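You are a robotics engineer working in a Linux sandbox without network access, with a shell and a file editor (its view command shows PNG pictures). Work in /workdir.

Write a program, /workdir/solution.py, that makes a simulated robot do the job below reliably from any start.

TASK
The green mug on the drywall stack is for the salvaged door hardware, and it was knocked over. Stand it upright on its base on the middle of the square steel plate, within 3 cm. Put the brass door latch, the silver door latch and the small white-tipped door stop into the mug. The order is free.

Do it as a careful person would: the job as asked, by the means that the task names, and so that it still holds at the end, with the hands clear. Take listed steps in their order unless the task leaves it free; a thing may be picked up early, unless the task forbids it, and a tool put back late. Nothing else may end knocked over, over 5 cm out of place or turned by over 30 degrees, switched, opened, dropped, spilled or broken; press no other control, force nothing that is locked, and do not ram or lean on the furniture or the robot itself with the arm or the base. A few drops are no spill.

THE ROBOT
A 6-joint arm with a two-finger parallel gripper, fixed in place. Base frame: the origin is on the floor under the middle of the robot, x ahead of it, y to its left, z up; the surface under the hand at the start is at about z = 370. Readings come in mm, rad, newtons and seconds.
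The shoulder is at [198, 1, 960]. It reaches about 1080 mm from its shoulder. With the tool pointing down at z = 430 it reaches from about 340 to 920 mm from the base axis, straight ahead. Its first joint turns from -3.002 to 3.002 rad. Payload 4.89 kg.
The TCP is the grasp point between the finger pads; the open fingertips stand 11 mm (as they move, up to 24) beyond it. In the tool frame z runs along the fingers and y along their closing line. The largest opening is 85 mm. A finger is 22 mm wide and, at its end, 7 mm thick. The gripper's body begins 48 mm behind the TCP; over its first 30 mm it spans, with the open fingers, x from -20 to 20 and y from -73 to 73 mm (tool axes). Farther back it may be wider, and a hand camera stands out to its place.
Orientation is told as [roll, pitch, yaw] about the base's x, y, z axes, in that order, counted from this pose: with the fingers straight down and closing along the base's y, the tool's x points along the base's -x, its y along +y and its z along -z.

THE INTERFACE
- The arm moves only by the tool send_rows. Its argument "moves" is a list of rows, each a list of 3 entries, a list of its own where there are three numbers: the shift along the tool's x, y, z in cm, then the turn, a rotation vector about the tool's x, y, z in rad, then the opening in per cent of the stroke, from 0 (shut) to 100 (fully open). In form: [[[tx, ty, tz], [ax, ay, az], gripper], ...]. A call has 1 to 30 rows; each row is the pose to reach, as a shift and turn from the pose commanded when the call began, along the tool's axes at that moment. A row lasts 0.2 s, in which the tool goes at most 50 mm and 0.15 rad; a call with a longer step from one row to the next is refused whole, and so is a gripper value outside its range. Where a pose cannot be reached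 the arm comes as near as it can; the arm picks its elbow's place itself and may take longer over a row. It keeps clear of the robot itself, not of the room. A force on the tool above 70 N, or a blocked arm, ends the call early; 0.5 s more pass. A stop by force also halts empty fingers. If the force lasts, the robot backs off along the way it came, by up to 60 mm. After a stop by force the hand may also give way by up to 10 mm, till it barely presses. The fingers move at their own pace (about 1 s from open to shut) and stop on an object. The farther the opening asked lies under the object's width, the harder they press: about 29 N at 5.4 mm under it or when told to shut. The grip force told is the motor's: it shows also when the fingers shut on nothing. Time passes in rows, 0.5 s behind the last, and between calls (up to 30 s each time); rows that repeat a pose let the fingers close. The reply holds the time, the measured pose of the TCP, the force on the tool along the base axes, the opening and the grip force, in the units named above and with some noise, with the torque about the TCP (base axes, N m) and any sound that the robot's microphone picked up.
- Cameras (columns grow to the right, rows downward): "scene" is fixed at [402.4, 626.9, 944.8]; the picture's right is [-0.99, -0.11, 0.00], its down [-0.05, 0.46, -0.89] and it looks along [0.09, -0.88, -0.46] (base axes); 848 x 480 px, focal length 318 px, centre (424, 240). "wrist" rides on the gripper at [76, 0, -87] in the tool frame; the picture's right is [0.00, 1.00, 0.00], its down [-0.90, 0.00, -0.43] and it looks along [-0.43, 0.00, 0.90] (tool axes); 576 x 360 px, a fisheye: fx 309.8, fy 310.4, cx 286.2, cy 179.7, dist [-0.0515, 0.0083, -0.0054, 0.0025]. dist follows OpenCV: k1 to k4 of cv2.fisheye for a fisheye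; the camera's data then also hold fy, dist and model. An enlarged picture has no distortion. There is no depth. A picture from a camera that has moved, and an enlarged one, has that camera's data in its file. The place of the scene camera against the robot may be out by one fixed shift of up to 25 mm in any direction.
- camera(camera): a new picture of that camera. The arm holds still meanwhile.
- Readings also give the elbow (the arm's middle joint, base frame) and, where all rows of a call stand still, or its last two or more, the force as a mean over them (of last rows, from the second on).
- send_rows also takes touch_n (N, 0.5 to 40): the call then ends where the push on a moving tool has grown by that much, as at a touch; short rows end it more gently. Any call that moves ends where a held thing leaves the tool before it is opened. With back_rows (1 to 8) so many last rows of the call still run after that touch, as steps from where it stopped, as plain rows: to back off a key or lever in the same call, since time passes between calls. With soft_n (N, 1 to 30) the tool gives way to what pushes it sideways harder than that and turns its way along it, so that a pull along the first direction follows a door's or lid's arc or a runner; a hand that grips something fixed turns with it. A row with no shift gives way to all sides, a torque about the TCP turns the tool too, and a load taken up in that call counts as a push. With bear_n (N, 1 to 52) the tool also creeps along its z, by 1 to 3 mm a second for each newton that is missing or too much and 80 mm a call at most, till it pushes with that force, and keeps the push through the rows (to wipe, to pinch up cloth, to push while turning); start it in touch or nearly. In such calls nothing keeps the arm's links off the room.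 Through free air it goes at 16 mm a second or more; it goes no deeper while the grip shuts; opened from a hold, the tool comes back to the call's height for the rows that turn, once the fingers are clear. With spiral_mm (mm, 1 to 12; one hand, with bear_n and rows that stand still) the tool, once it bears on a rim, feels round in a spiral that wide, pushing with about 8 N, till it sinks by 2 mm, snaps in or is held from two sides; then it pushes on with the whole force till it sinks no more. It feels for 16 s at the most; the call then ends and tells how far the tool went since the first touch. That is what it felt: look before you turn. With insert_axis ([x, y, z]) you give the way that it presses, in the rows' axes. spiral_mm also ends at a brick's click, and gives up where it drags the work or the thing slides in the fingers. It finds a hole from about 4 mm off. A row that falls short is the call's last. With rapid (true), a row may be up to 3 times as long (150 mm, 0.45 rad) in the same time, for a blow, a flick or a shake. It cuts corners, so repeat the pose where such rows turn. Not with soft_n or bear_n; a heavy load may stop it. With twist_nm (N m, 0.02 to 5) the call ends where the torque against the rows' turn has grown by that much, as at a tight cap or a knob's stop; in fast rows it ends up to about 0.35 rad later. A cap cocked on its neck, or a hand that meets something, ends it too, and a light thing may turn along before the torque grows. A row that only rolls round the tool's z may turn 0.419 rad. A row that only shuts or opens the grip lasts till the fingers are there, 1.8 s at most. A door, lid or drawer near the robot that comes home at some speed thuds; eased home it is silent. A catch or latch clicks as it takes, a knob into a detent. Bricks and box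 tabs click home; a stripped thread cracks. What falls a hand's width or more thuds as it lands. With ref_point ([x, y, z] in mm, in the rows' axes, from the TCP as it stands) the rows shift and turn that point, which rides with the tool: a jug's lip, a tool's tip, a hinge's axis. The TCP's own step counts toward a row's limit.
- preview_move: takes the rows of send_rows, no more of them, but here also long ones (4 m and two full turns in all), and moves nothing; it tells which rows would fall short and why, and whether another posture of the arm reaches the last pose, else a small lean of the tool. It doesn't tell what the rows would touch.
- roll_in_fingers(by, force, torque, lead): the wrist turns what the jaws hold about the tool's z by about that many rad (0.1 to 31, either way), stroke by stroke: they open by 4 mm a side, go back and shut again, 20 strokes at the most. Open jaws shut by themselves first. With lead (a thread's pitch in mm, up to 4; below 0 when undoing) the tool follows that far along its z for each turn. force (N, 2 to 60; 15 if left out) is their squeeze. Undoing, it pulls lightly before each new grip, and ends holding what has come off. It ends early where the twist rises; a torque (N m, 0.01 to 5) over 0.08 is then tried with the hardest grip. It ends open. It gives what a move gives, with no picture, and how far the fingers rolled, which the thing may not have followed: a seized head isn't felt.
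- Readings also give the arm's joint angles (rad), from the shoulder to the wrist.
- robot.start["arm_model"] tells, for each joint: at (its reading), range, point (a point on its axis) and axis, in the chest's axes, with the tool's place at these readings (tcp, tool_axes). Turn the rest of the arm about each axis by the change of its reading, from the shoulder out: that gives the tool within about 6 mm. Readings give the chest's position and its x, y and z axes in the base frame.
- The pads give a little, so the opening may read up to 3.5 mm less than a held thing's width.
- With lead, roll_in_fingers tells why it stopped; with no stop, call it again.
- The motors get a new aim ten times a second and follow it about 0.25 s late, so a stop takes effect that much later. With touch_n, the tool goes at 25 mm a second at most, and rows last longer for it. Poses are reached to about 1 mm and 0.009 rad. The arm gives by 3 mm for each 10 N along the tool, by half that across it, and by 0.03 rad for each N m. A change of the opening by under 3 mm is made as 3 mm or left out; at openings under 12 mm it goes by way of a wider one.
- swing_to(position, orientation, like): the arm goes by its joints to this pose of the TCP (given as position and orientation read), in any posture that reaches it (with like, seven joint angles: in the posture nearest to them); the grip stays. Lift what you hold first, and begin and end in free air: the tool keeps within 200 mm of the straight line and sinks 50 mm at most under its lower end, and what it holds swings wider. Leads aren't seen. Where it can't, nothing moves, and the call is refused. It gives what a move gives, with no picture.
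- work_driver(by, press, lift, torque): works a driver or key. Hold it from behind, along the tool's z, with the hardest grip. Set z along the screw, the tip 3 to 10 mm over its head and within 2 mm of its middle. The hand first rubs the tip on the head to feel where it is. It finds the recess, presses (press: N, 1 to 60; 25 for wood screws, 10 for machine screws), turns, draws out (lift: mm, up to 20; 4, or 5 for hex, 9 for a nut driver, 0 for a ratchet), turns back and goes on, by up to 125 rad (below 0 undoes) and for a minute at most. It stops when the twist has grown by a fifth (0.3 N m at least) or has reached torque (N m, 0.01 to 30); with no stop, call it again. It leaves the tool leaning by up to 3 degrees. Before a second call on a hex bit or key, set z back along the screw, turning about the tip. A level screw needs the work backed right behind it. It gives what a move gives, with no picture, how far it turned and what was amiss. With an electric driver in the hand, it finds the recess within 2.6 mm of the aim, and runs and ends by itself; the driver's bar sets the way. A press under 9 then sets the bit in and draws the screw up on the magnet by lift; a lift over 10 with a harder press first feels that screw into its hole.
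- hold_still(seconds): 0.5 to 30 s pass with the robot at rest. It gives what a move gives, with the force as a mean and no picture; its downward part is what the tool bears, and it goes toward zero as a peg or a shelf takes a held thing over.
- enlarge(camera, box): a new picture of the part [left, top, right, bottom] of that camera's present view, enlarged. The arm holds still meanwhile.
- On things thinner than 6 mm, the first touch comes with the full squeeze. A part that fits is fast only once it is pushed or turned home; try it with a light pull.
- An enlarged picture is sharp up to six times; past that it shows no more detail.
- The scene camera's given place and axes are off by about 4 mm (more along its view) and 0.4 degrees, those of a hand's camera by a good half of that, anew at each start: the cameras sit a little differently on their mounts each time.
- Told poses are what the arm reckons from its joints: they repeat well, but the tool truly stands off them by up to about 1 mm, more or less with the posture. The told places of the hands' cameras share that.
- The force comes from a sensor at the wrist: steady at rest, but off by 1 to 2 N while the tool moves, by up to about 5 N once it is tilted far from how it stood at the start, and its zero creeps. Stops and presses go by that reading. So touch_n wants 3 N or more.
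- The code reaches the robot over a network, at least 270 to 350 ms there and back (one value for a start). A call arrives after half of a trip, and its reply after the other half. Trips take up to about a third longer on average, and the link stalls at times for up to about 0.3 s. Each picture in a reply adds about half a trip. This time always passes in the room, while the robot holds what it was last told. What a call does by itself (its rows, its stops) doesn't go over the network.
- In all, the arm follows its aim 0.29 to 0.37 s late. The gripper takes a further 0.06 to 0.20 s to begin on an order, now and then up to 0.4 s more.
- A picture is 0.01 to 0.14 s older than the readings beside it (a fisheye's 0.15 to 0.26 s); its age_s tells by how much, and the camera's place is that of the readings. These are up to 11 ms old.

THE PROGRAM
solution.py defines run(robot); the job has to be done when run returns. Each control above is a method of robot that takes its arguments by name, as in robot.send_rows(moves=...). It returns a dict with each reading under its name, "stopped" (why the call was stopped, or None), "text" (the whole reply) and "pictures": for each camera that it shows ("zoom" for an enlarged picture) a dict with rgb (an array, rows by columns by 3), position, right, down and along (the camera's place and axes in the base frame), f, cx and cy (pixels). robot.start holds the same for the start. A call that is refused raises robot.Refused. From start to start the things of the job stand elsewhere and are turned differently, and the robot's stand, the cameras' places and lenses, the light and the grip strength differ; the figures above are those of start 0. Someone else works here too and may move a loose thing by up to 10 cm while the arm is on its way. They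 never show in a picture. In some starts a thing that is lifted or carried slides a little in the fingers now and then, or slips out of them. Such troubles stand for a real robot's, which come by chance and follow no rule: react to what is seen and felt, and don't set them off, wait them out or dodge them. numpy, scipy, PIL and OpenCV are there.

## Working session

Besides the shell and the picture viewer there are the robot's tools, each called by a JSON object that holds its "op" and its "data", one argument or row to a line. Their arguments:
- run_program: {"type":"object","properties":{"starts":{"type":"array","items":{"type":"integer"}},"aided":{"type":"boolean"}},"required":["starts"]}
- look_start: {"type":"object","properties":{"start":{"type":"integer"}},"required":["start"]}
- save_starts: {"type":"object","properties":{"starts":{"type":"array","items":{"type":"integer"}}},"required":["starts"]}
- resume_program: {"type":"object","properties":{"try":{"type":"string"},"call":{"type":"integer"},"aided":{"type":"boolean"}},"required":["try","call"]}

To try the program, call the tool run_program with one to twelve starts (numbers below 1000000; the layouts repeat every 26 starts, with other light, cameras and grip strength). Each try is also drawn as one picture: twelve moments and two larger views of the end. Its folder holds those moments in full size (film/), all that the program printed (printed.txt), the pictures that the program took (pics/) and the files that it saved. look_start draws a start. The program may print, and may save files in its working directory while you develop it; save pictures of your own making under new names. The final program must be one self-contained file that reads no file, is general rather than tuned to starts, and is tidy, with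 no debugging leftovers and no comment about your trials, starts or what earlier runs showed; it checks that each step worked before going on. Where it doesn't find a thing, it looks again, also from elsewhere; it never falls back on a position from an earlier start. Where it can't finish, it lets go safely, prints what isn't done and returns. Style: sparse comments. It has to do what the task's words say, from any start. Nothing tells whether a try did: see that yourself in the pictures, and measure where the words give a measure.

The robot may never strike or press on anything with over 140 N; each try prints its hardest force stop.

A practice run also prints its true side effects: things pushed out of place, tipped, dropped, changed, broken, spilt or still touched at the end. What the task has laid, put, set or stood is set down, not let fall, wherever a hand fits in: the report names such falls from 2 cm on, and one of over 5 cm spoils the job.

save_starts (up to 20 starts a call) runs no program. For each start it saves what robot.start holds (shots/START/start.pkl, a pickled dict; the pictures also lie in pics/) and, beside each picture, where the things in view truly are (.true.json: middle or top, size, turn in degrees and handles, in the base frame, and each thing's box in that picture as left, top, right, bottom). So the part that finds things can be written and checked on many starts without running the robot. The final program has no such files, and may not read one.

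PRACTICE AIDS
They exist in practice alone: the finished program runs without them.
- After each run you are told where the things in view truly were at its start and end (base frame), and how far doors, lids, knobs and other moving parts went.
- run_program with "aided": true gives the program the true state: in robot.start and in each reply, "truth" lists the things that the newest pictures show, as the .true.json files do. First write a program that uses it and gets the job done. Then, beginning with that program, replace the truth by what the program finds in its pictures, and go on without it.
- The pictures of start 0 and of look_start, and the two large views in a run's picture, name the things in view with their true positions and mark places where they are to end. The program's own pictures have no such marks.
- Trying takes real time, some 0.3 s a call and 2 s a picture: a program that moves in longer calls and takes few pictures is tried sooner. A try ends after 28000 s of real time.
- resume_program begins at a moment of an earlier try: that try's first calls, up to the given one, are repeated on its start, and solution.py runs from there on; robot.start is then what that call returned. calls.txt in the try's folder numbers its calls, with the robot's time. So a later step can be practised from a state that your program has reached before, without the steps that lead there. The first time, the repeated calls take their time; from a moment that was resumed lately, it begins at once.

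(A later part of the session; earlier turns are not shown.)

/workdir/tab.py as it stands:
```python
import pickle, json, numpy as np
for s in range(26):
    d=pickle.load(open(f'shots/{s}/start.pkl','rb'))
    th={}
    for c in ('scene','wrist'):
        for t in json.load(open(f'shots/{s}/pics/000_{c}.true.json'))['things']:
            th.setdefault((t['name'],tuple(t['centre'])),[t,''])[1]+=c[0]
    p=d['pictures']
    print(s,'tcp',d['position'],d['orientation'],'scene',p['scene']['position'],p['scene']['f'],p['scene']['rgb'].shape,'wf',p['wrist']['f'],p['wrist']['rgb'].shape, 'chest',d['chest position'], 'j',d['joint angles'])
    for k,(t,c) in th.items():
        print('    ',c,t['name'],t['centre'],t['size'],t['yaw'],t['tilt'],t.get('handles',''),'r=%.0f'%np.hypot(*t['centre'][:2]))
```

View /workdir/pics/m_wrist_0.jpg

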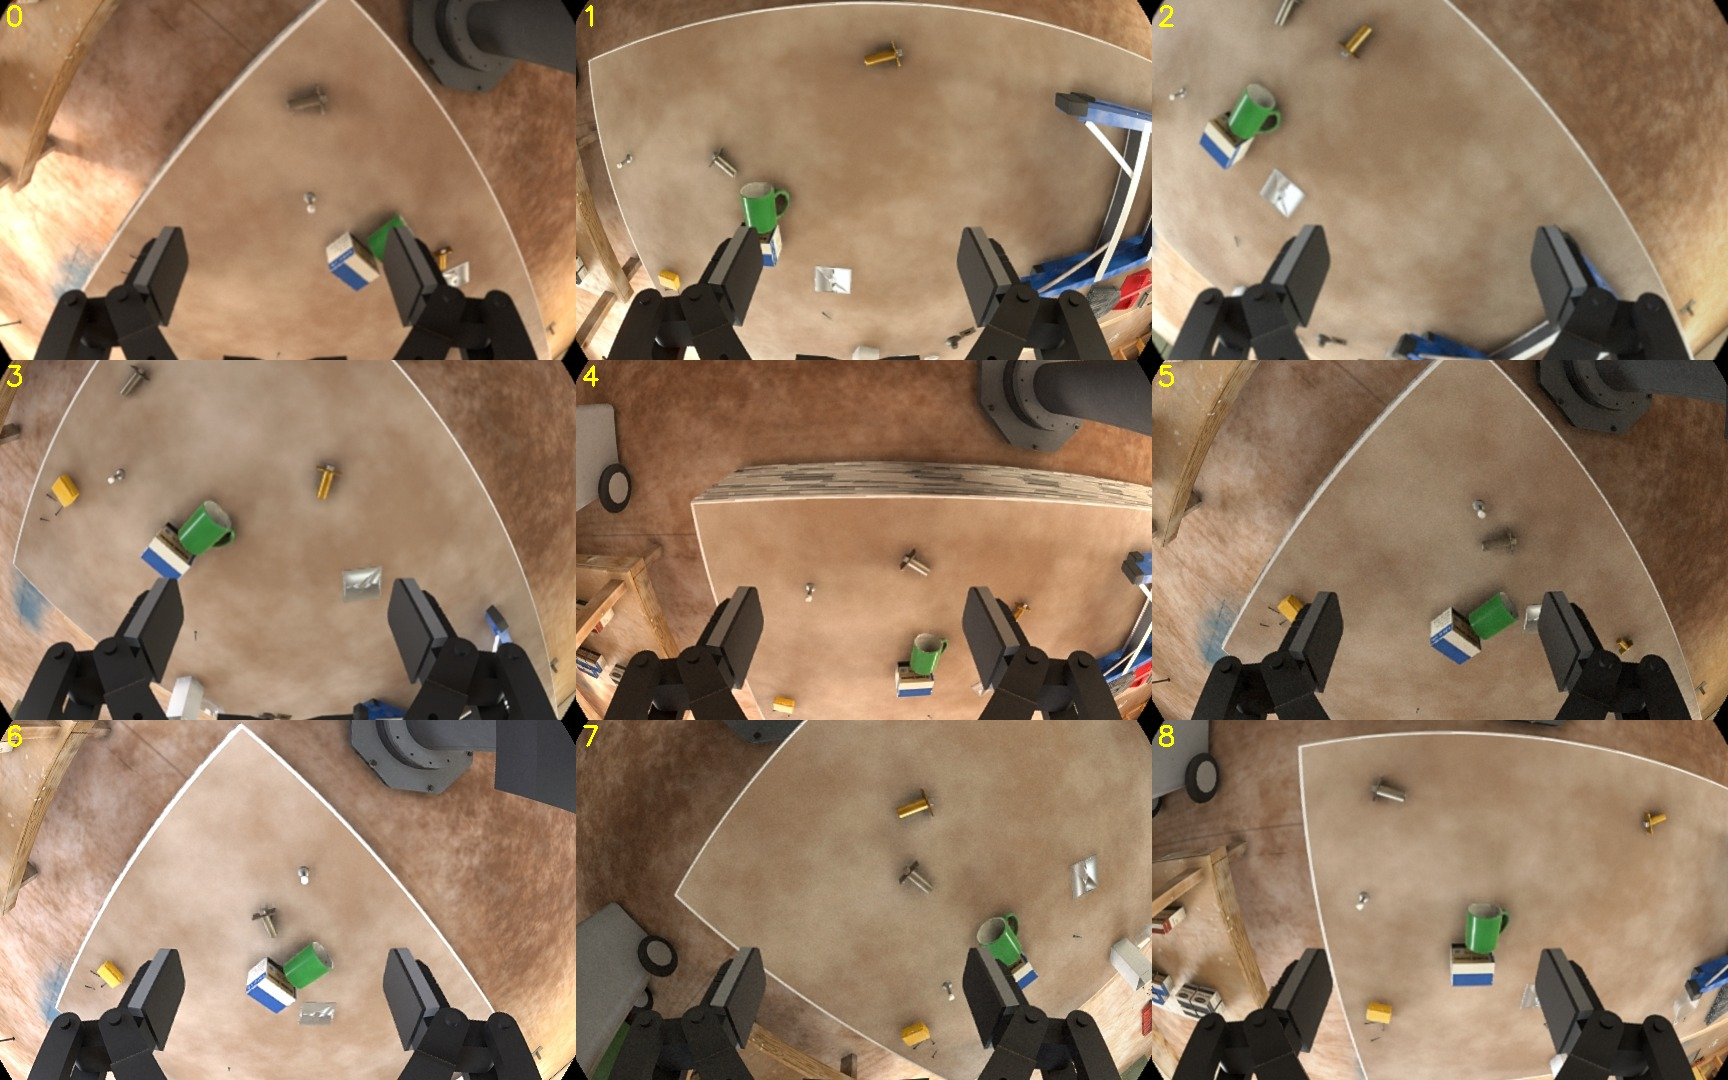

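View /workdir/pics/m_wrist_9.jpg

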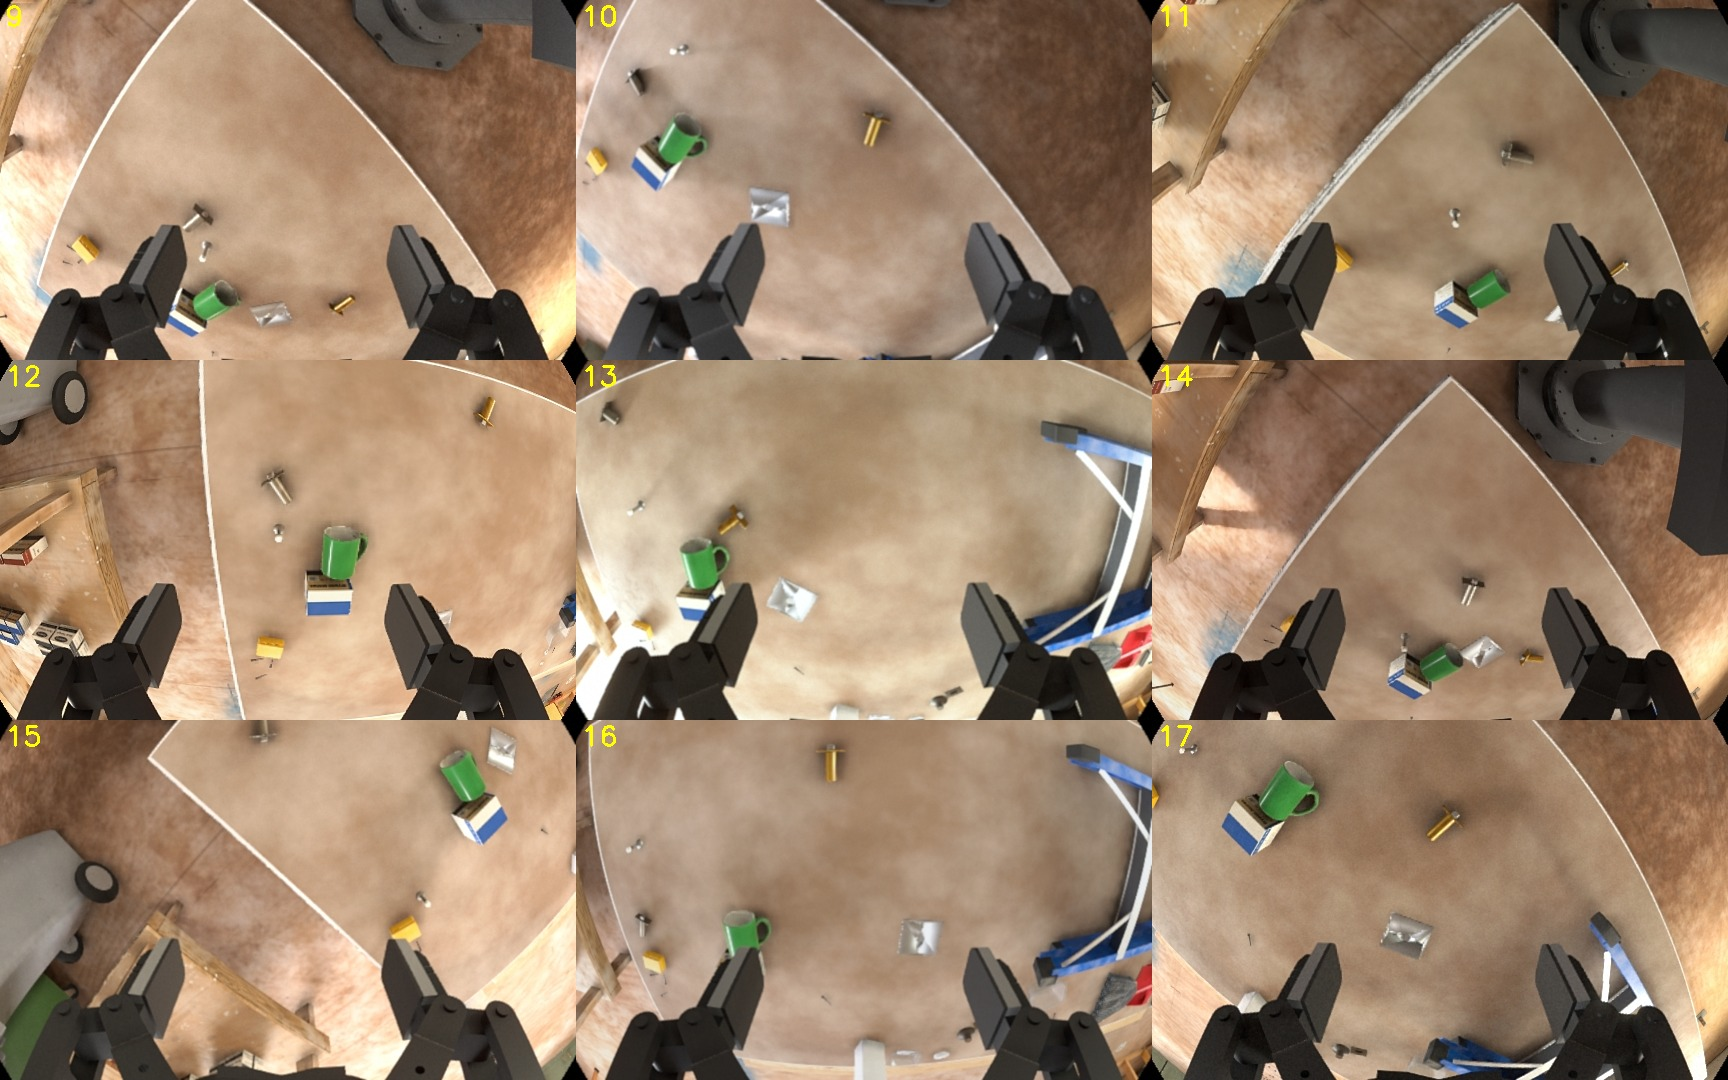

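View /workdir/pics/m_wrist_18.jpg

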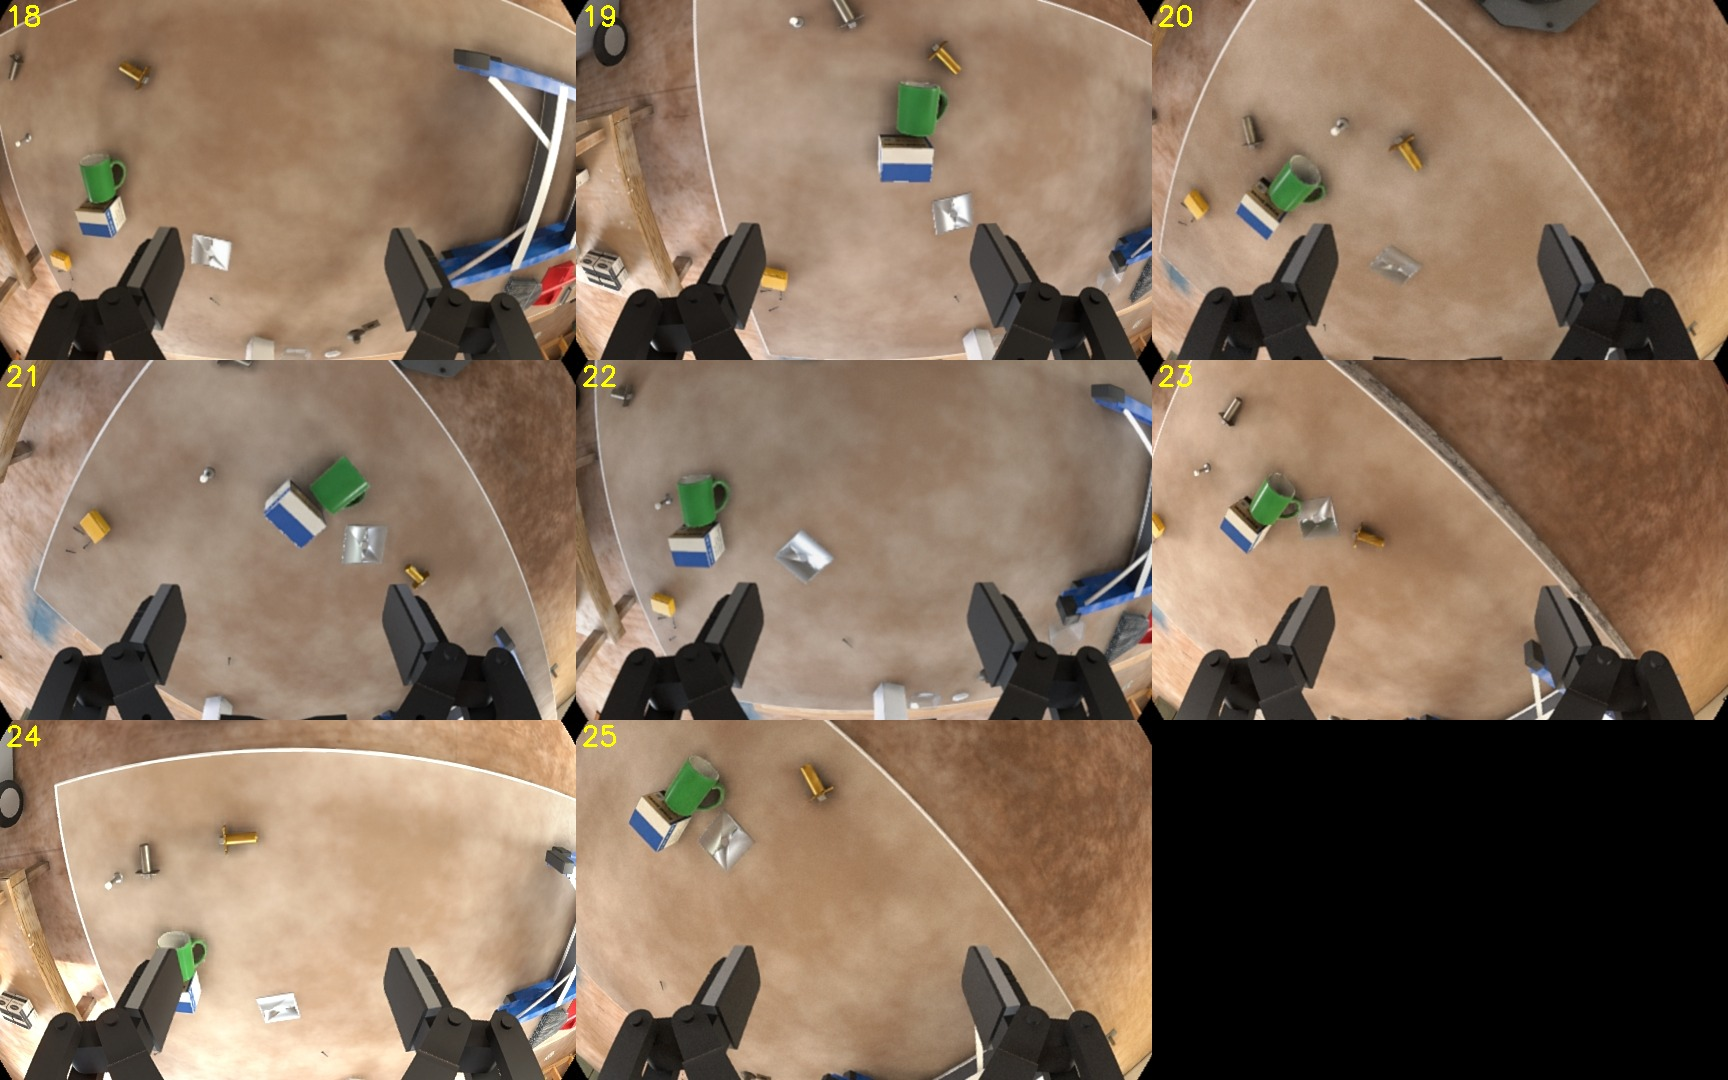

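View /workdir/pics/m_scene_6.jpg

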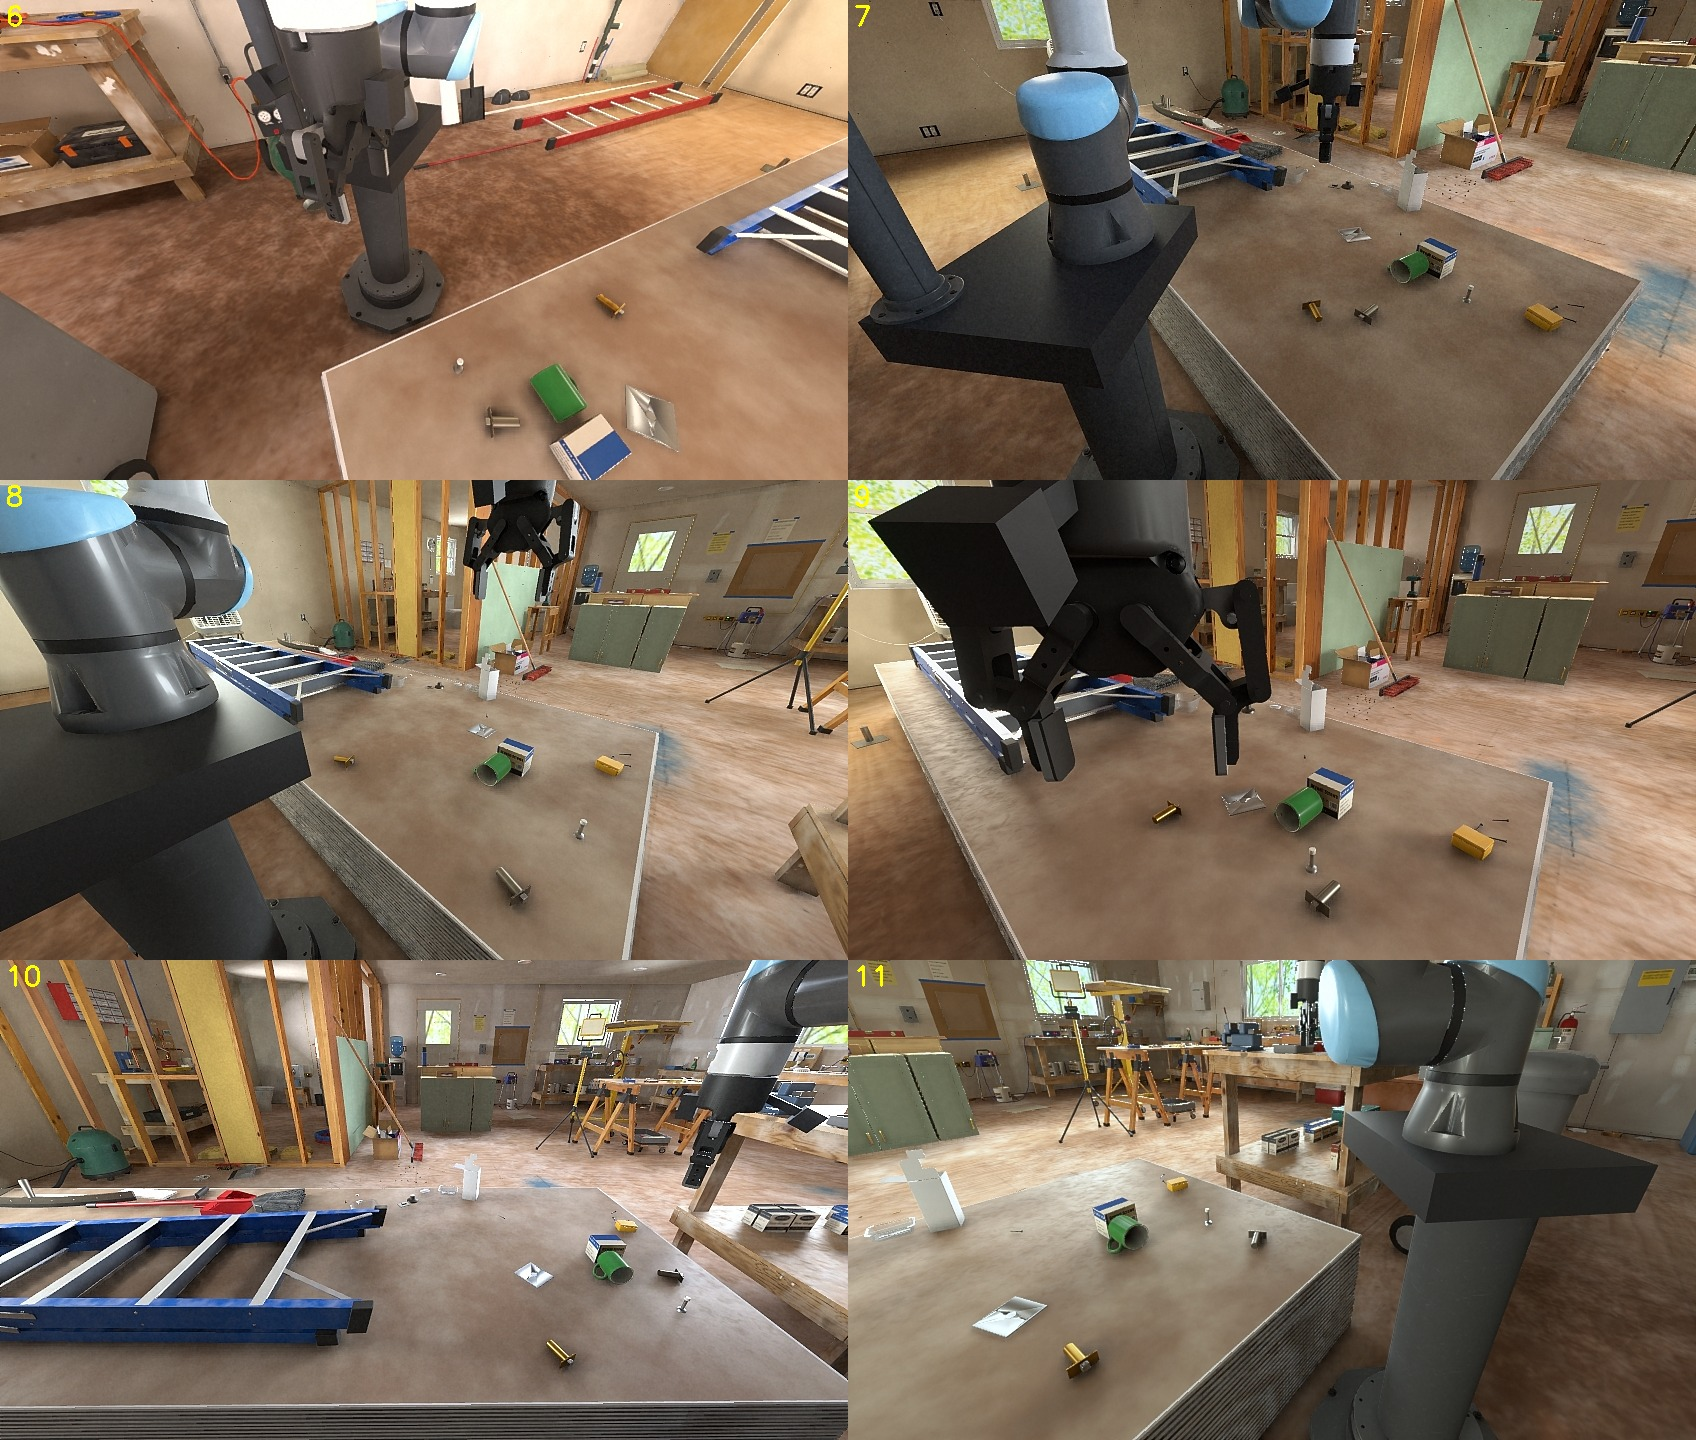

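```bash
mkdir -p /workdir/src && cd /workdir
cat > src/kin.py <<'E'
import numpy as np
from scipy.spatial.transform import Rotation as Rot

EX, EY, EZ = np.eye(3)
DOWN = np.diag([-1.0, 1.0, -1.0])


def unit(v):
    v = np.asarray(v, float)
    return v / np.linalg.norm(v, axis=-1, keepdims=True)


def turn(axis, angle):
    return Rot.from_rotvec(unit(axis) * angle).as_matrix()


def heading(angle):
    return np.array([np.cos(angle), np.sin(angle), 0.0])


def wrap(angle):
    return (angle + np.pi) % (2 * np.pi) - np.pi


class Arm:
    """Closed-form kinematics of the arm, elbow up, with lengths from the robot's own model."""

    def __init__(self, start):
        m = start["arm_model"]
        keep = [0, 1, 3, 4, 5, 6]
        pt, ax = np.array(m["point"])[keep], np.array(m["axis"])[keep]
        self.low, self.high = np.array(m["range"])[keep].T
        self.base = np.array(start["chest position"]) + [pt[0, 0], pt[0, 1], pt[1, 2]]
        across = lambda v, a: np.linalg.norm(np.cross(v, a))
        self.upper = across(pt[2] - pt[1], ax[1])
        self.fore = across(pt[3] - pt[2], ax[1])
        self.side = (pt[4] - pt[0]) @ ax[1]
        self.wrist = across(pt[5] - pt[3] - ((pt[5] - pt[3]) @ ax[1]) * ax[1], np.cross(ax[1], ax[4])) 
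        self.hand = (np.array(m["tcp"]) - pt[4]) @ ax[5]

    def joints(self, p, R):
        """Joint angles for TCP poses (any leading shape); NaN where out of reach."""
        x, z = R[..., 0], R[..., 2]
        w = p - self.hand * z - self.base
        with np.errstate(invalid="ignore"):
            q1 = np.arctan2(w[..., 1], w[..., 0]) - np.arcsin(self.side / np.hypot(w[..., 0], w[..., 1]))
            f = np.stack([np.cos(q1), np.sin(q1), 0 * q1], -1)
            n = np.cross(EZ, f)
            u = unit(np.cross(z, n))
            w = w - self.wrist * u
            a, b = (w * f).sum(-1), w[..., 2]
            q3 = np.arccos((a * a + b * b - self.upper ** 2 - self.fore ** 2) / (2 * self.upper * self.fore))
            q2 = np.arctan2(a, b) - np.arctan2(self.fore * np.sin(q3), self.upper + self.fore * np.cos(q3))
            q4 = q2 + q3 - np.arctan2(-u[..., 2], (u * f).sum(-1))
            q5 = np.arccos(np.clip((z * n).sum(-1), -1, 1))
            q6 = np.arctan2(-(x * np.cross(z, u)).sum(-1), -(x * u).sum(-1))
        return np.stack([q1, q2, q3, q4, q5, q6], -1)

    def pose(self, q):
        f = heading(q[0])
        n = np.cross(EZ, f)
        link = lambda a: np.sin(a) * f + np.cos(a) * EZ
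        u = link(q[1] + q[2] - q[3] + np.pi / 2)
        z = np.cross(n, u) * np.sin(q[4]) + n * np.cos(q[4])
        x = -u * np.cos(q[5]) - np.cross(z, u) * np.sin(q[5])
        p = self.base + self.upper * link(q[1]) + self.fore * link(q[1] + q[2])
        p = p + self.side * n + self.wrist * u + self.hand * z
        return p, np.stack([x, np.cross(z, x), z], 1)
E
cat > t1.py <<'E'
import sys; sys.path.insert(0,'src')
from kin import *
import pickle
np.set_printoptions(precision=3,suppress=True,linewidth=150)
for s in range(0,26,3):
    d=pickle.load(open(f'shots/{s}/start.pkl','rb'))
    A=Arm(d)
    q=np.array(d['joint angles'])[[0,1,3,4,5,6]]
    R=Rot.from_euler('xyz',d['orientation']).as_matrix()@DOWN
    p,R2=A.pose(q)
    w=d['pictures']['wrist']
    print(A.base,A.upper,A.fore,A.side,A.wrist,A.hand)
    print('  ',p-d['position'],Rot.from_matrix(R2@R.T).as_rotvec(),A.joints(np.array(d['position']),R)-q, R.T@(w['position']-d['position']), R.T@w['along'])
E
python3 t1.py
```

```text
[ 60.    0.2 959.7] 425.0637848992666 391.9840327381529 133.96693 99.97919008518485 242.03003
   [-0.319  0.06   0.186] [-0.001  0.    -0.   ] [ 0.     0.001 -0.001 -0.001 -0.     0.   ] [ 77.2  -0.8 -86.2] [-0.43   0.     0.903]
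[ 59.9   0.1 960.2] 424.9980619132058 392.03672672757017 134.03341999999998 99.97941653058936 242.10939
   [-0.056  0.216 -0.111] [ 0.001  0.001 -0.001] [-0.    -0.     0.     0.001  0.    -0.001] [ 74.43   -0.825 -85.449] [-0.43  -0.     0.903]
[ 60.   -0.1 959.9] 424.9793314451756 391.9369637970485 133.96618 100.02135469092929 242.09311
   [-0.116 -0.116 -0.025] [0.    0.    0.001] [ 0.    -0.     0.     0.    -0.     0.001] [ 75.125   1.151 -86.25 ] [-0.43  -0.001  0.903]
[ 60.   -0.1 960. ] 424.9840968221946 391.97494076087264 133.96297 100.07075749073744 242.05771
   [-0.269 -0.439  0.37 ] [-0.002  0.     0.   ] [ 0.     0.001 -0.    -0.002 -0.001  0.   ] [ 76.182  -1.548 -85.951] [-0.43  -0.001  0.903]
[ 60.1  -0.1 959.9] 425.01652518971866 392.03298424520403 133.985 99.96916152016449 242.07642
   [ 0.09   0.511 -0.939] [0.001 0.001 0.002] [-0.001 -0.002 -0.    -0.    -0.     0.001] [ 75.597  -1.451 -86.2  ] [-0.43  -0.001  0.903]
[ 59.9  -0.1 960.1] 425.028300457991 392.0505532794602 134.05391 99.97612040947334 242.00436
   [-0.111  0.266  0.258] [ 0.001 -0.001 -0.   ] [-0.     0.001 -0.001 -0.001  0.001 -0.   ] [ 74.072   0.328 -85.853] [-0.43   0.     0.903]
[ 60.1   0.1 960. ] 424.9850244301158 392.02144766320015 134.01769 100.0110587045037 242.04814
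   [ 0.685 -0.513  0.274] [ 0.    -0.001 -0.   ] [ 0.001 -0.     0.001 -0.     0.     0.001] [ 74.046  -1.253 -85.605] [-0.43   0.002  0.903]
[ 60.1   0.  960. ] 424.98831783112075 392.0472088635658 133.97903000000002 99.95237383962971 242.0866
   [ 0.066 -0.078 -0.394] [-0.  0. -0.] [-0.    -0.001 -0.    -0.001 -0.    -0.   ] [ 74.7  -1.  -86. ] [-0.431 -0.001  0.902]
[ 60.    0.3 960.2] 425.0163577630113 392.0309513400438 134.02467000000001 99.91439112493771 242.03306999999998
   [0.013 0.406 0.511] [ 0. -0. -0.] [-0.001  0.001  0.001  0.002  0.    -0.001] [ 75.331  -1.549 -86.051] [-0.431  0.     0.902]
```

```bash
cd /workdir && cat > src/exp_motion.py <<'E'

class Hand:
    def __init__(self, robot):
        self.robot = robot
        self.arm = Arm(robot.start)
        self.grip = 100.0
        self.take(robot.start)
        self.p, self.R = self.at, self.axes

    def take(self, reply):
        self.reply = reply
        self.at = np.array(reply["position"], float)
        self.axes = Rot.from_euler("xyz", reply["orientation"]).as_matrix() @ DOWN
        return reply

    def send(self, poses, **kw):
        for i in range(0, len(poses), 30):
            part = poses[i:i + 30]
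            rows = [[(self.R.T @ (p - self.p) / 10).tolist(), Rot.from_matrix(self.R.T @ R).as_rotvec().tolist(), float(self.grip)] for p, R in part]
            r = self.take(self.robot.send_rows(moves=rows, **kw))
            self.p, self.R = part[-1]
            err = np.linalg.norm(self.at - self.p), Rot.from_matrix(self.axes @ self.R.T).magnitude()
            print('send', len(rows), 'err', np.round(self.at - self.p, 1), np.round(Rot.from_matrix(self.axes @ self.R.T).as_rotvec(), 3), r['stopped'], r['ft_force'], r['width'], r['grasp_force'], list(r['pictures']))
            if r["stopped"] or err[0] > 5:
                print(r['text'])
                self.p, self.R = self.at, self.axes
                return False
        return True

    def line(self, p, R=None, step=45, astep=0.14, **kw):
        R = self.R if R is None else R
        v = Rot.from_matrix(self.R.T @ R).as_rotvec()
        n = int(max(1, np.ceil(np.linalg.norm(p - self.p) / step), np.ceil(np.linalg.norm(v) / astep)))
        return self.send([(self.p + (p - self.p) * t, self.R @ Rot.from_rotvec(v * t).as_matrix()) for t in np.arange(1, n + 1) / n], **kw)

    def swing(self, p, R):
        q0, q1 = self.arm.joints(self.p, self.R), self.arm.joints(p, R)
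        assert np.all(q1 > self.arm.low) and np.all(q1 < self.arm.high), q1
        n = 1
        while True:
            poses = [self.arm.pose(q0 + (q1 - q0) * t) for t in np.linspace(0, 1, n + 1)]
            if all(np.linalg.norm(a[0] - b[0]) < 45 and Rot.from_matrix(a[1].T @ b[1]).magnitude() < 0.14 for a, b in zip(poses, poses[1:])):
                return self.send(poses[1:])
            n += 1

    def jaws(self, pct):
        self.grip = pct
        return self.send([(self.p, self.R)])


CAM_P = np.array([75.5, 0, -86.0])
CAM_R = np.array([[0, 1, 0], [-0.9026, 0, -0.4304], [-0.4304, 0, 0.9026]]).T


def view_pose(target, dist, az, pitch):
    """camera looks at target along heading az, pitch from vertical"""
    along = np.sin(pitch) * heading(az) - np.cos(pitch) * EZ
    right = heading(az + np.pi / 2)
    C = np.stack([right, np.cross(along, right), along], 1)
    R = C @ CAM_R.T
    R = Rot.from_matrix(R).as_matrix()
    return target - dist * along - R @ CAM_P, R
E
cat > src/e1.py <<'E'

def run(robot):
    np.set_printoptions(precision=3, suppress=True, linewidth=150)
    h = Hand(robot)
    T = robot.start['truth']
    print(T)
    if isinstance(T, dict): T = T['things']
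    for t in T:
        c = np.array(t['centre'])
        az = np.arctan2(c[1], c[0])
        d = 260
        p, R = view_pose(c, d, az, 0.0)
        h.swing(p, R)
        r = robot.camera(camera='wrist')
        r = robot.enlarge(camera='wrist', box=[196, 105, 376, 255])
        z = r['pictures']['zoom']
        print(t['name'], {k: (v if k != 'rgb' else v.shape) for k, v in z.items()}, list(r))
        p, R = view_pose(c, d, az, 0.9)
        h.swing(p, R)
        r = robot.enlarge(camera='wrist', box=[196, 105, 376, 255])
        print(r['text'])
    r = robot.camera(camera='scene')
E
cat src/kin.py src/exp_motion.py src/e1.py > solution.py
```

```text
(no output)
```

{"op": "run_program", "data": {
  "starts": [0],
  "aided": true
}}

```text
start 0: the program ran to its end; ended at 39 s after 26 calls; force stops 0; side effects: none; picture: runs/004_start0/film.png
truly, at the start (base frame, mm): mug middle [550.0, -355.0, 401.0], turned 43.0 degrees; square steel cover middle [732.0, -98.0, 371.0], turned -67.0 degrees; door stop middle [444.0, -560.0, 397.0], turned -167.0 degrees; door latch middle [633.0, -183.0, 382.0], turned -160.0 degrees; door latch middle [234.0, -571.0, 382.0], turned 104.0 degrees
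truly, at the end (base frame, mm): mug middle [722.0, -268.0, 401.0], turned 75.0 degrees; square steel cover middle [732.0, -98.0, 371.0], turned -67.0 degrees; door stop middle [444.0, -560.0, 397.0], turned -167.0 degrees; door latch middle [633.0, -183.0, 382.0], turned -160.0 degrees; door latch middle [234.0, -571.0, 382.0], turned 104.0 degrees; drywall screw box middle [605.0, -495.0, 412.0], turned 50.0 degrees
truly, parts that move: bit case lid turns from 0 (shut) to 120 (open) degrees: -0 at the start, -0 to -0 on the way, -0 at the end
.179, 'rgb': (576, 576, 3)} ['stopped', 'text', '3.02 times; it has an f, cx and cy of its own', 'truth', 'pictures']
send 7 err [ 0.4 -0.1  0.1] [-0.001  0.001  0.001] None [-0.1, -0.6, 0.7] 85.3 0.1 []
3.02 times; it has an f, cx and cy of its own
send 12 err [-0.6  0.3 -0.2] [-0.002 -0.004  0.003] None [-0.4, 0.1, 0.4] 85.3 0.0 []
square steel cover {'position': array([730.6, -98.7, 630.9]), 'right': array([0.131, 0.992, 0.   ]), 'down': array([ 0.992, -0.131,  0.003]), 'along': array([ 0.003, -0.   , -1.   ]), 'f': 936.3, 'cx': 288.4, 'cy': 286.8, 'age_s': 0.187, 'rgb': (576, 576, 3)} ['stopped', 'text', '3.02 times; it has an f, cx and cy of its own', 'truth', 'pictures']
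send 7 err [0.2 0.1 0.5] [ 0.     0.    -0.001] None [-0.6, -0.3, 0.2] 85.3 0.0 []
3.02 times; it has an f, cx and cy of its own
send 14 err [-0.5 -0.   0.6] [-0.    -0.005 -0.   ] None [0.0, 0.7, -0.4] 85.3 0.1 []
door stop {'position': array([ 442.3, -560.7,  657.2]), 'right': array([0.782, 0.623, 0.001]), 'down': array([ 0.623, -0.782,  0.003]), 'along': array([ 0.003, -0.001, -1.   ]), 'f': 936.3, 'cx': 288.4, 'cy': 286.8, 'age_s': 0.189, 'rgb': (576, 576, 3)} ['stopped', 'text', '3.02 times; it has an f, cx and cy of its own', 'truth', 'pictures']
send 7 err [-0.1  0.8  0.5] [-0.003  0.002 -0.   ] None [0.0, -0.6, 1.2] 85.3 0.0 []
3.02 times; it has an f, cx and cy of its own
send 11 err [-0.3  0.8  0.2] [ 0.001 -0.002 -0.002] None [-0.1, 0.4, 0.1] 85.3 0.0 []
door latch {'position': array([ 631.3, -183.5,  642.4]), 'right': array([0.28 , 0.96 , 0.001]), 'down': array([ 0.96 , -0.28 ,  0.002]), 'along': array([ 0.003,  0.001, -1.   ]), 'f': 936.3, 'cx': 288.4, 'cy': 286.8, 'age_s': 0.167, 'rgb': (576, 576, 3)} ['stopped', 'text', '3.02 times; it has an f, cx and cy of its own', 'truth', 'pictures']
send 7 err [0.4 0.3 0.5] [0.    0.001 0.002] None [-0.3, -0.7, 0.6] 85.3 0.0 []
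3.02 times; it has an f, cx and cy of its own
send 15 err [-0.9  0.4  0.8] [-0.002 -0.001  0.002] None [-0.1, 0.3, -0.6] 85.3 0.1 []
door latch {'position': array([ 232. , -571.4,  641.7]), 'right': array([ 0.924,  0.381, -0.   ]), 'down': array([ 0.381, -0.924,  0.001]), 'along': array([ 0.   , -0.001, -1.   ]), 'f': 936.3, 'cx': 288.4, 'cy': 286.8, 'age_s': 0.171, 'rgb': (576, 576, 3)} ['stopped', 'text', '3.02 times; it has an f, cx and cy of its own', 'truth', 'pictures']
send 7 err [ 0.2 -0.3  0.3] [-0.001  0.002 -0.001] None [-0.1, -0.7, 1.0] 85.3 0.1 []
3.02 times; it has an f, cx and cy of its own
```

View /workdir/runs/004_start0/film.png

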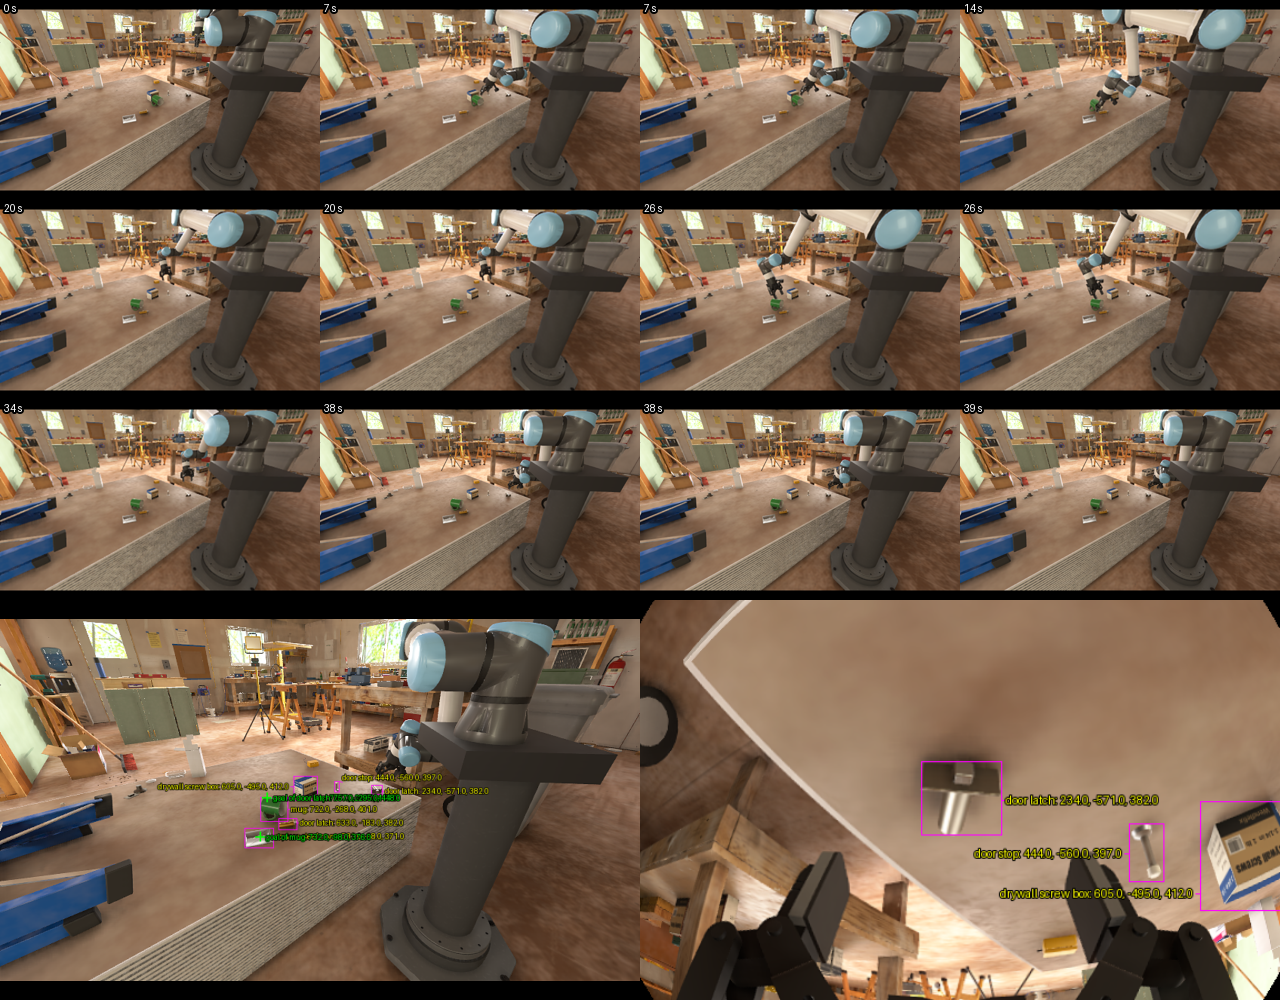

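```bash
cd /workdir/runs/004_start0; ls . pics film; head -c 2500 printed.txt; cat calls.txt | cut -c1-150
```

```text
.:
calls.txt
film
film.png
pics
printed.txt
solution.py

film:
00_0s.png
01_7s.png
02_7s.png
03_14s.png
04_20s.png
05_20s.png
06_26s.png
07_26s.png
08_34s.png
09_38s.png
10_38s.png
11_39s.png

pics:
000_scene.json
000_scene.png
000_wrist.json
000_wrist.png
002_wrist.json
002_wrist.png
003_zoom.json
003_zoom.png
006_zoom.json
006_zoom.png
008_wrist.json
008_wrist.png
009_zoom.json
009_zoom.png
012_zoom.json
012_zoom.png
014_wrist.json
014_wrist.png
015_zoom.json
015_zoom.png
018_zoom.json
018_zoom.png
021_wrist.json
021_wrist.png
022_zoom.json
022_zoom.png
024_zoom.json
024_zoom.png
027_wrist.json
027_wrist.png
028_zoom.json
028_zoom.png
030_zoom.json
030_zoom.png
031_scene.json
031_scene.png
[{'name': 'mug', 'centre': [550.0, -355.0, 401.0], 'size': [116.0, 78.0, 95.0], 'yaw': 43.0, 'tilt': 89, 'foot_top_z': [339.0, 462.0], 'handles': [[580.0, -316.0, 377.0]]}, {'name': 'square steel cover', 'centre': [732.0, -98.0, 371.0], 'size': [100.0, 100.0, 3.0], 'yaw': -67.0, 'tilt': 0, 'foot_top_z': [370.0, 373.0]}, {'name': 'door stop', 'centre': [444.0, -560.0, 397.0], 'size': [26.0, 26.0, 54.0], 'yaw': -167.0, 'tilt': 0, 'foot_top_z': [370.0, 424.0]}, {'name': 'door latch', 'centre': [633.0, -183.0, 382.0], 'size': [74.0, 56.0, 25.0], 'yaw': -160.0, 'tilt': 1, 'foot_top_z': [368.0, 395.0]}, {'name': 'door latch', 'centre': [234.0, -571.0, 382.0], 'size': [74.0, 56.0, 25.0], 'yaw': 104.0, 'tilt': 1, 'foot_top_z': [368.0, 395.0]}]
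send 14 err [0.  0.1 0.2] [0.002 0.003 0.   ] None [-0.2, 0.5, 0.1] 85.3 0.0 []
mug {'position': array([ 548.8, -356.3,  661.2]), 'right': array([0.541, 0.841, 0.003]), 'down': array([ 0.841, -0.541, -0.002]), 'along': array([ 0.   ,  0.003, -1.   ]), 'f': 936.3, 'cx': 288.4, 'cy': 286.8, 'age_s': 0.179, 'rgb': (576, 576, 3)} ['stopped', 'text', '3.02 times; it has an f, cx and cy of its own', 'truth', 'pictures']
send 7 err [ 0.4 -0.1  0.1] [-0.001  0.001  0.001] None [-0.1, -0.6, 0.7] 85.3 0.1 []
3.02 times; it has an f, cx and cy of its own
send 12 err [-0.6  0.3 -0.2] [-0.002 -0.004  0.003] None [-0.4, 0.1, 0.4] 85.3 0.0 []
square steel cover {'position': array([730.6, -98.7, 630.9]), 'right': array([0.131, 0.992, 0.   ]), 'down': array([ 0.992, -0.131,  0.003]), 'along': array([ 0.003, -0.   , -1.   ]), 'f': 936.3, 'cx': 288.4, 'cy': 286.8, 'age_s': 0.187, 'rgb': (576, 576, 3)} ['stopped', 'text', '3.02 times; it has an f, cx and cy of its own', 'truth', 'pictures']
send 7 err [0.2 0.1 0.5] [ 0.     0.    -0.001] None [-0.6, -0.3, 0.2] 85.3 0.0 []
3.02 times; it has an f, cx and cy of its own
send 14 err [-0.5 -0.   0.6] [-0.    -0.005 -0.   ] None [0.0, 0.7, -0.4] 85.3 0.1 []
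door stop {'position': array([ 442.3, -560.7,  657.2]), 'right': array([0.782, 0.623, 0.001]), 'down': array([ 0.623, -0.782,  0.003]), 'along': array([ 0.003, -0.001, -1.   ]), 'f': 936.3, 'cx': 288.4, 'cy': 286.8, 'age_s': 0.189, 'rgb': (576, 576, 3)} ['stopped', 'text', '3.02 times; it has an f, cx and cy of its own', 'truth', 'pictures']
send 7 err [-0.1  0.8  0.5] [-0.003  0.002 -0.   ] None [0.0, -0.6, 1.2] 85.3 0.0 []
3.02 times; it has an f, cx and cy of its own
send 11 err [-0.3  0.8  0.2] [ 0.001 -0.002 -0.002] None [-0.1, 0.4, 0.1] 85.31 3.6 s send_rows
2 4.0 s camera
3 4.4 s enlarge
4 7.0 s send_rows
5 7.3 s enlarge
6 11.0 s send_rows
7 11.3 s camera
8 11.8 s enlarge
9 14.4 s send_rows
10 14.7 s enlarge
11 18.6 s send_rows
12 19.0 s camera
13 19.5 s enlarge
14 22.2 s send_rows
15 22.6 s enlarge
16 25.9 s send_rows
17 26.3 s camera
18 26.8 s enlarge
19 29.4 s send_rows
20 29.7 s enlarge
21 33.9 s send_rows
22 34.3 s camera
23 34.9 s enlarge
24 37.4 s send_rows
25 37.8 s enlarge
26 38.2 s camera
```

```bash
cd /workdir/runs/004_start0; cat > /workdir/grid.py <<'E'
import sys, cv2, numpy as np
# grid.py out ncols cellw files...
out,n,w=sys.argv[1],int(sys.argv[2]),int(sys.argv[3])
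ims=[]
for f in sys.argv[4:]:
    im=cv2.imread(f); im=cv2.resize(im,(w,int(im.shape[0]*w/im.shape[1])),interpolation=cv2.INTER_AREA if im.shape[1]>w else cv2.INTER_CUBIC)
    cv2.putText(im,'/'.join(f.split('/')[-3::2])[-32:],(3,14),0,0.45,(0,255,255),1); ims.append(im)
rows=[]
for i in range(0,len(ims),n):
    g=ims[i:i+n]; h=max(a.shape[0] for a in g)
    g=[np.pad(a,((0,h-a.shape[0]),(0,0),(0,0))) for a in g]+[np.zeros((h,w,3),np.uint8)]*(n-len(g))
    rows.append(np.hstack(g))
cv2.imwrite(out,np.vstack(rows),[1,90])
E
python3 /workdir/grid.py /workdir/pics/g.jpg 4 440 pics/*zoom.png; python3 /workdir/grid.py /workdir/pics/g2.jpg 3 500 pics/00[28]_wrist.png pics/014_wrist.png film/0[234]*
```

```text
(no output)
```

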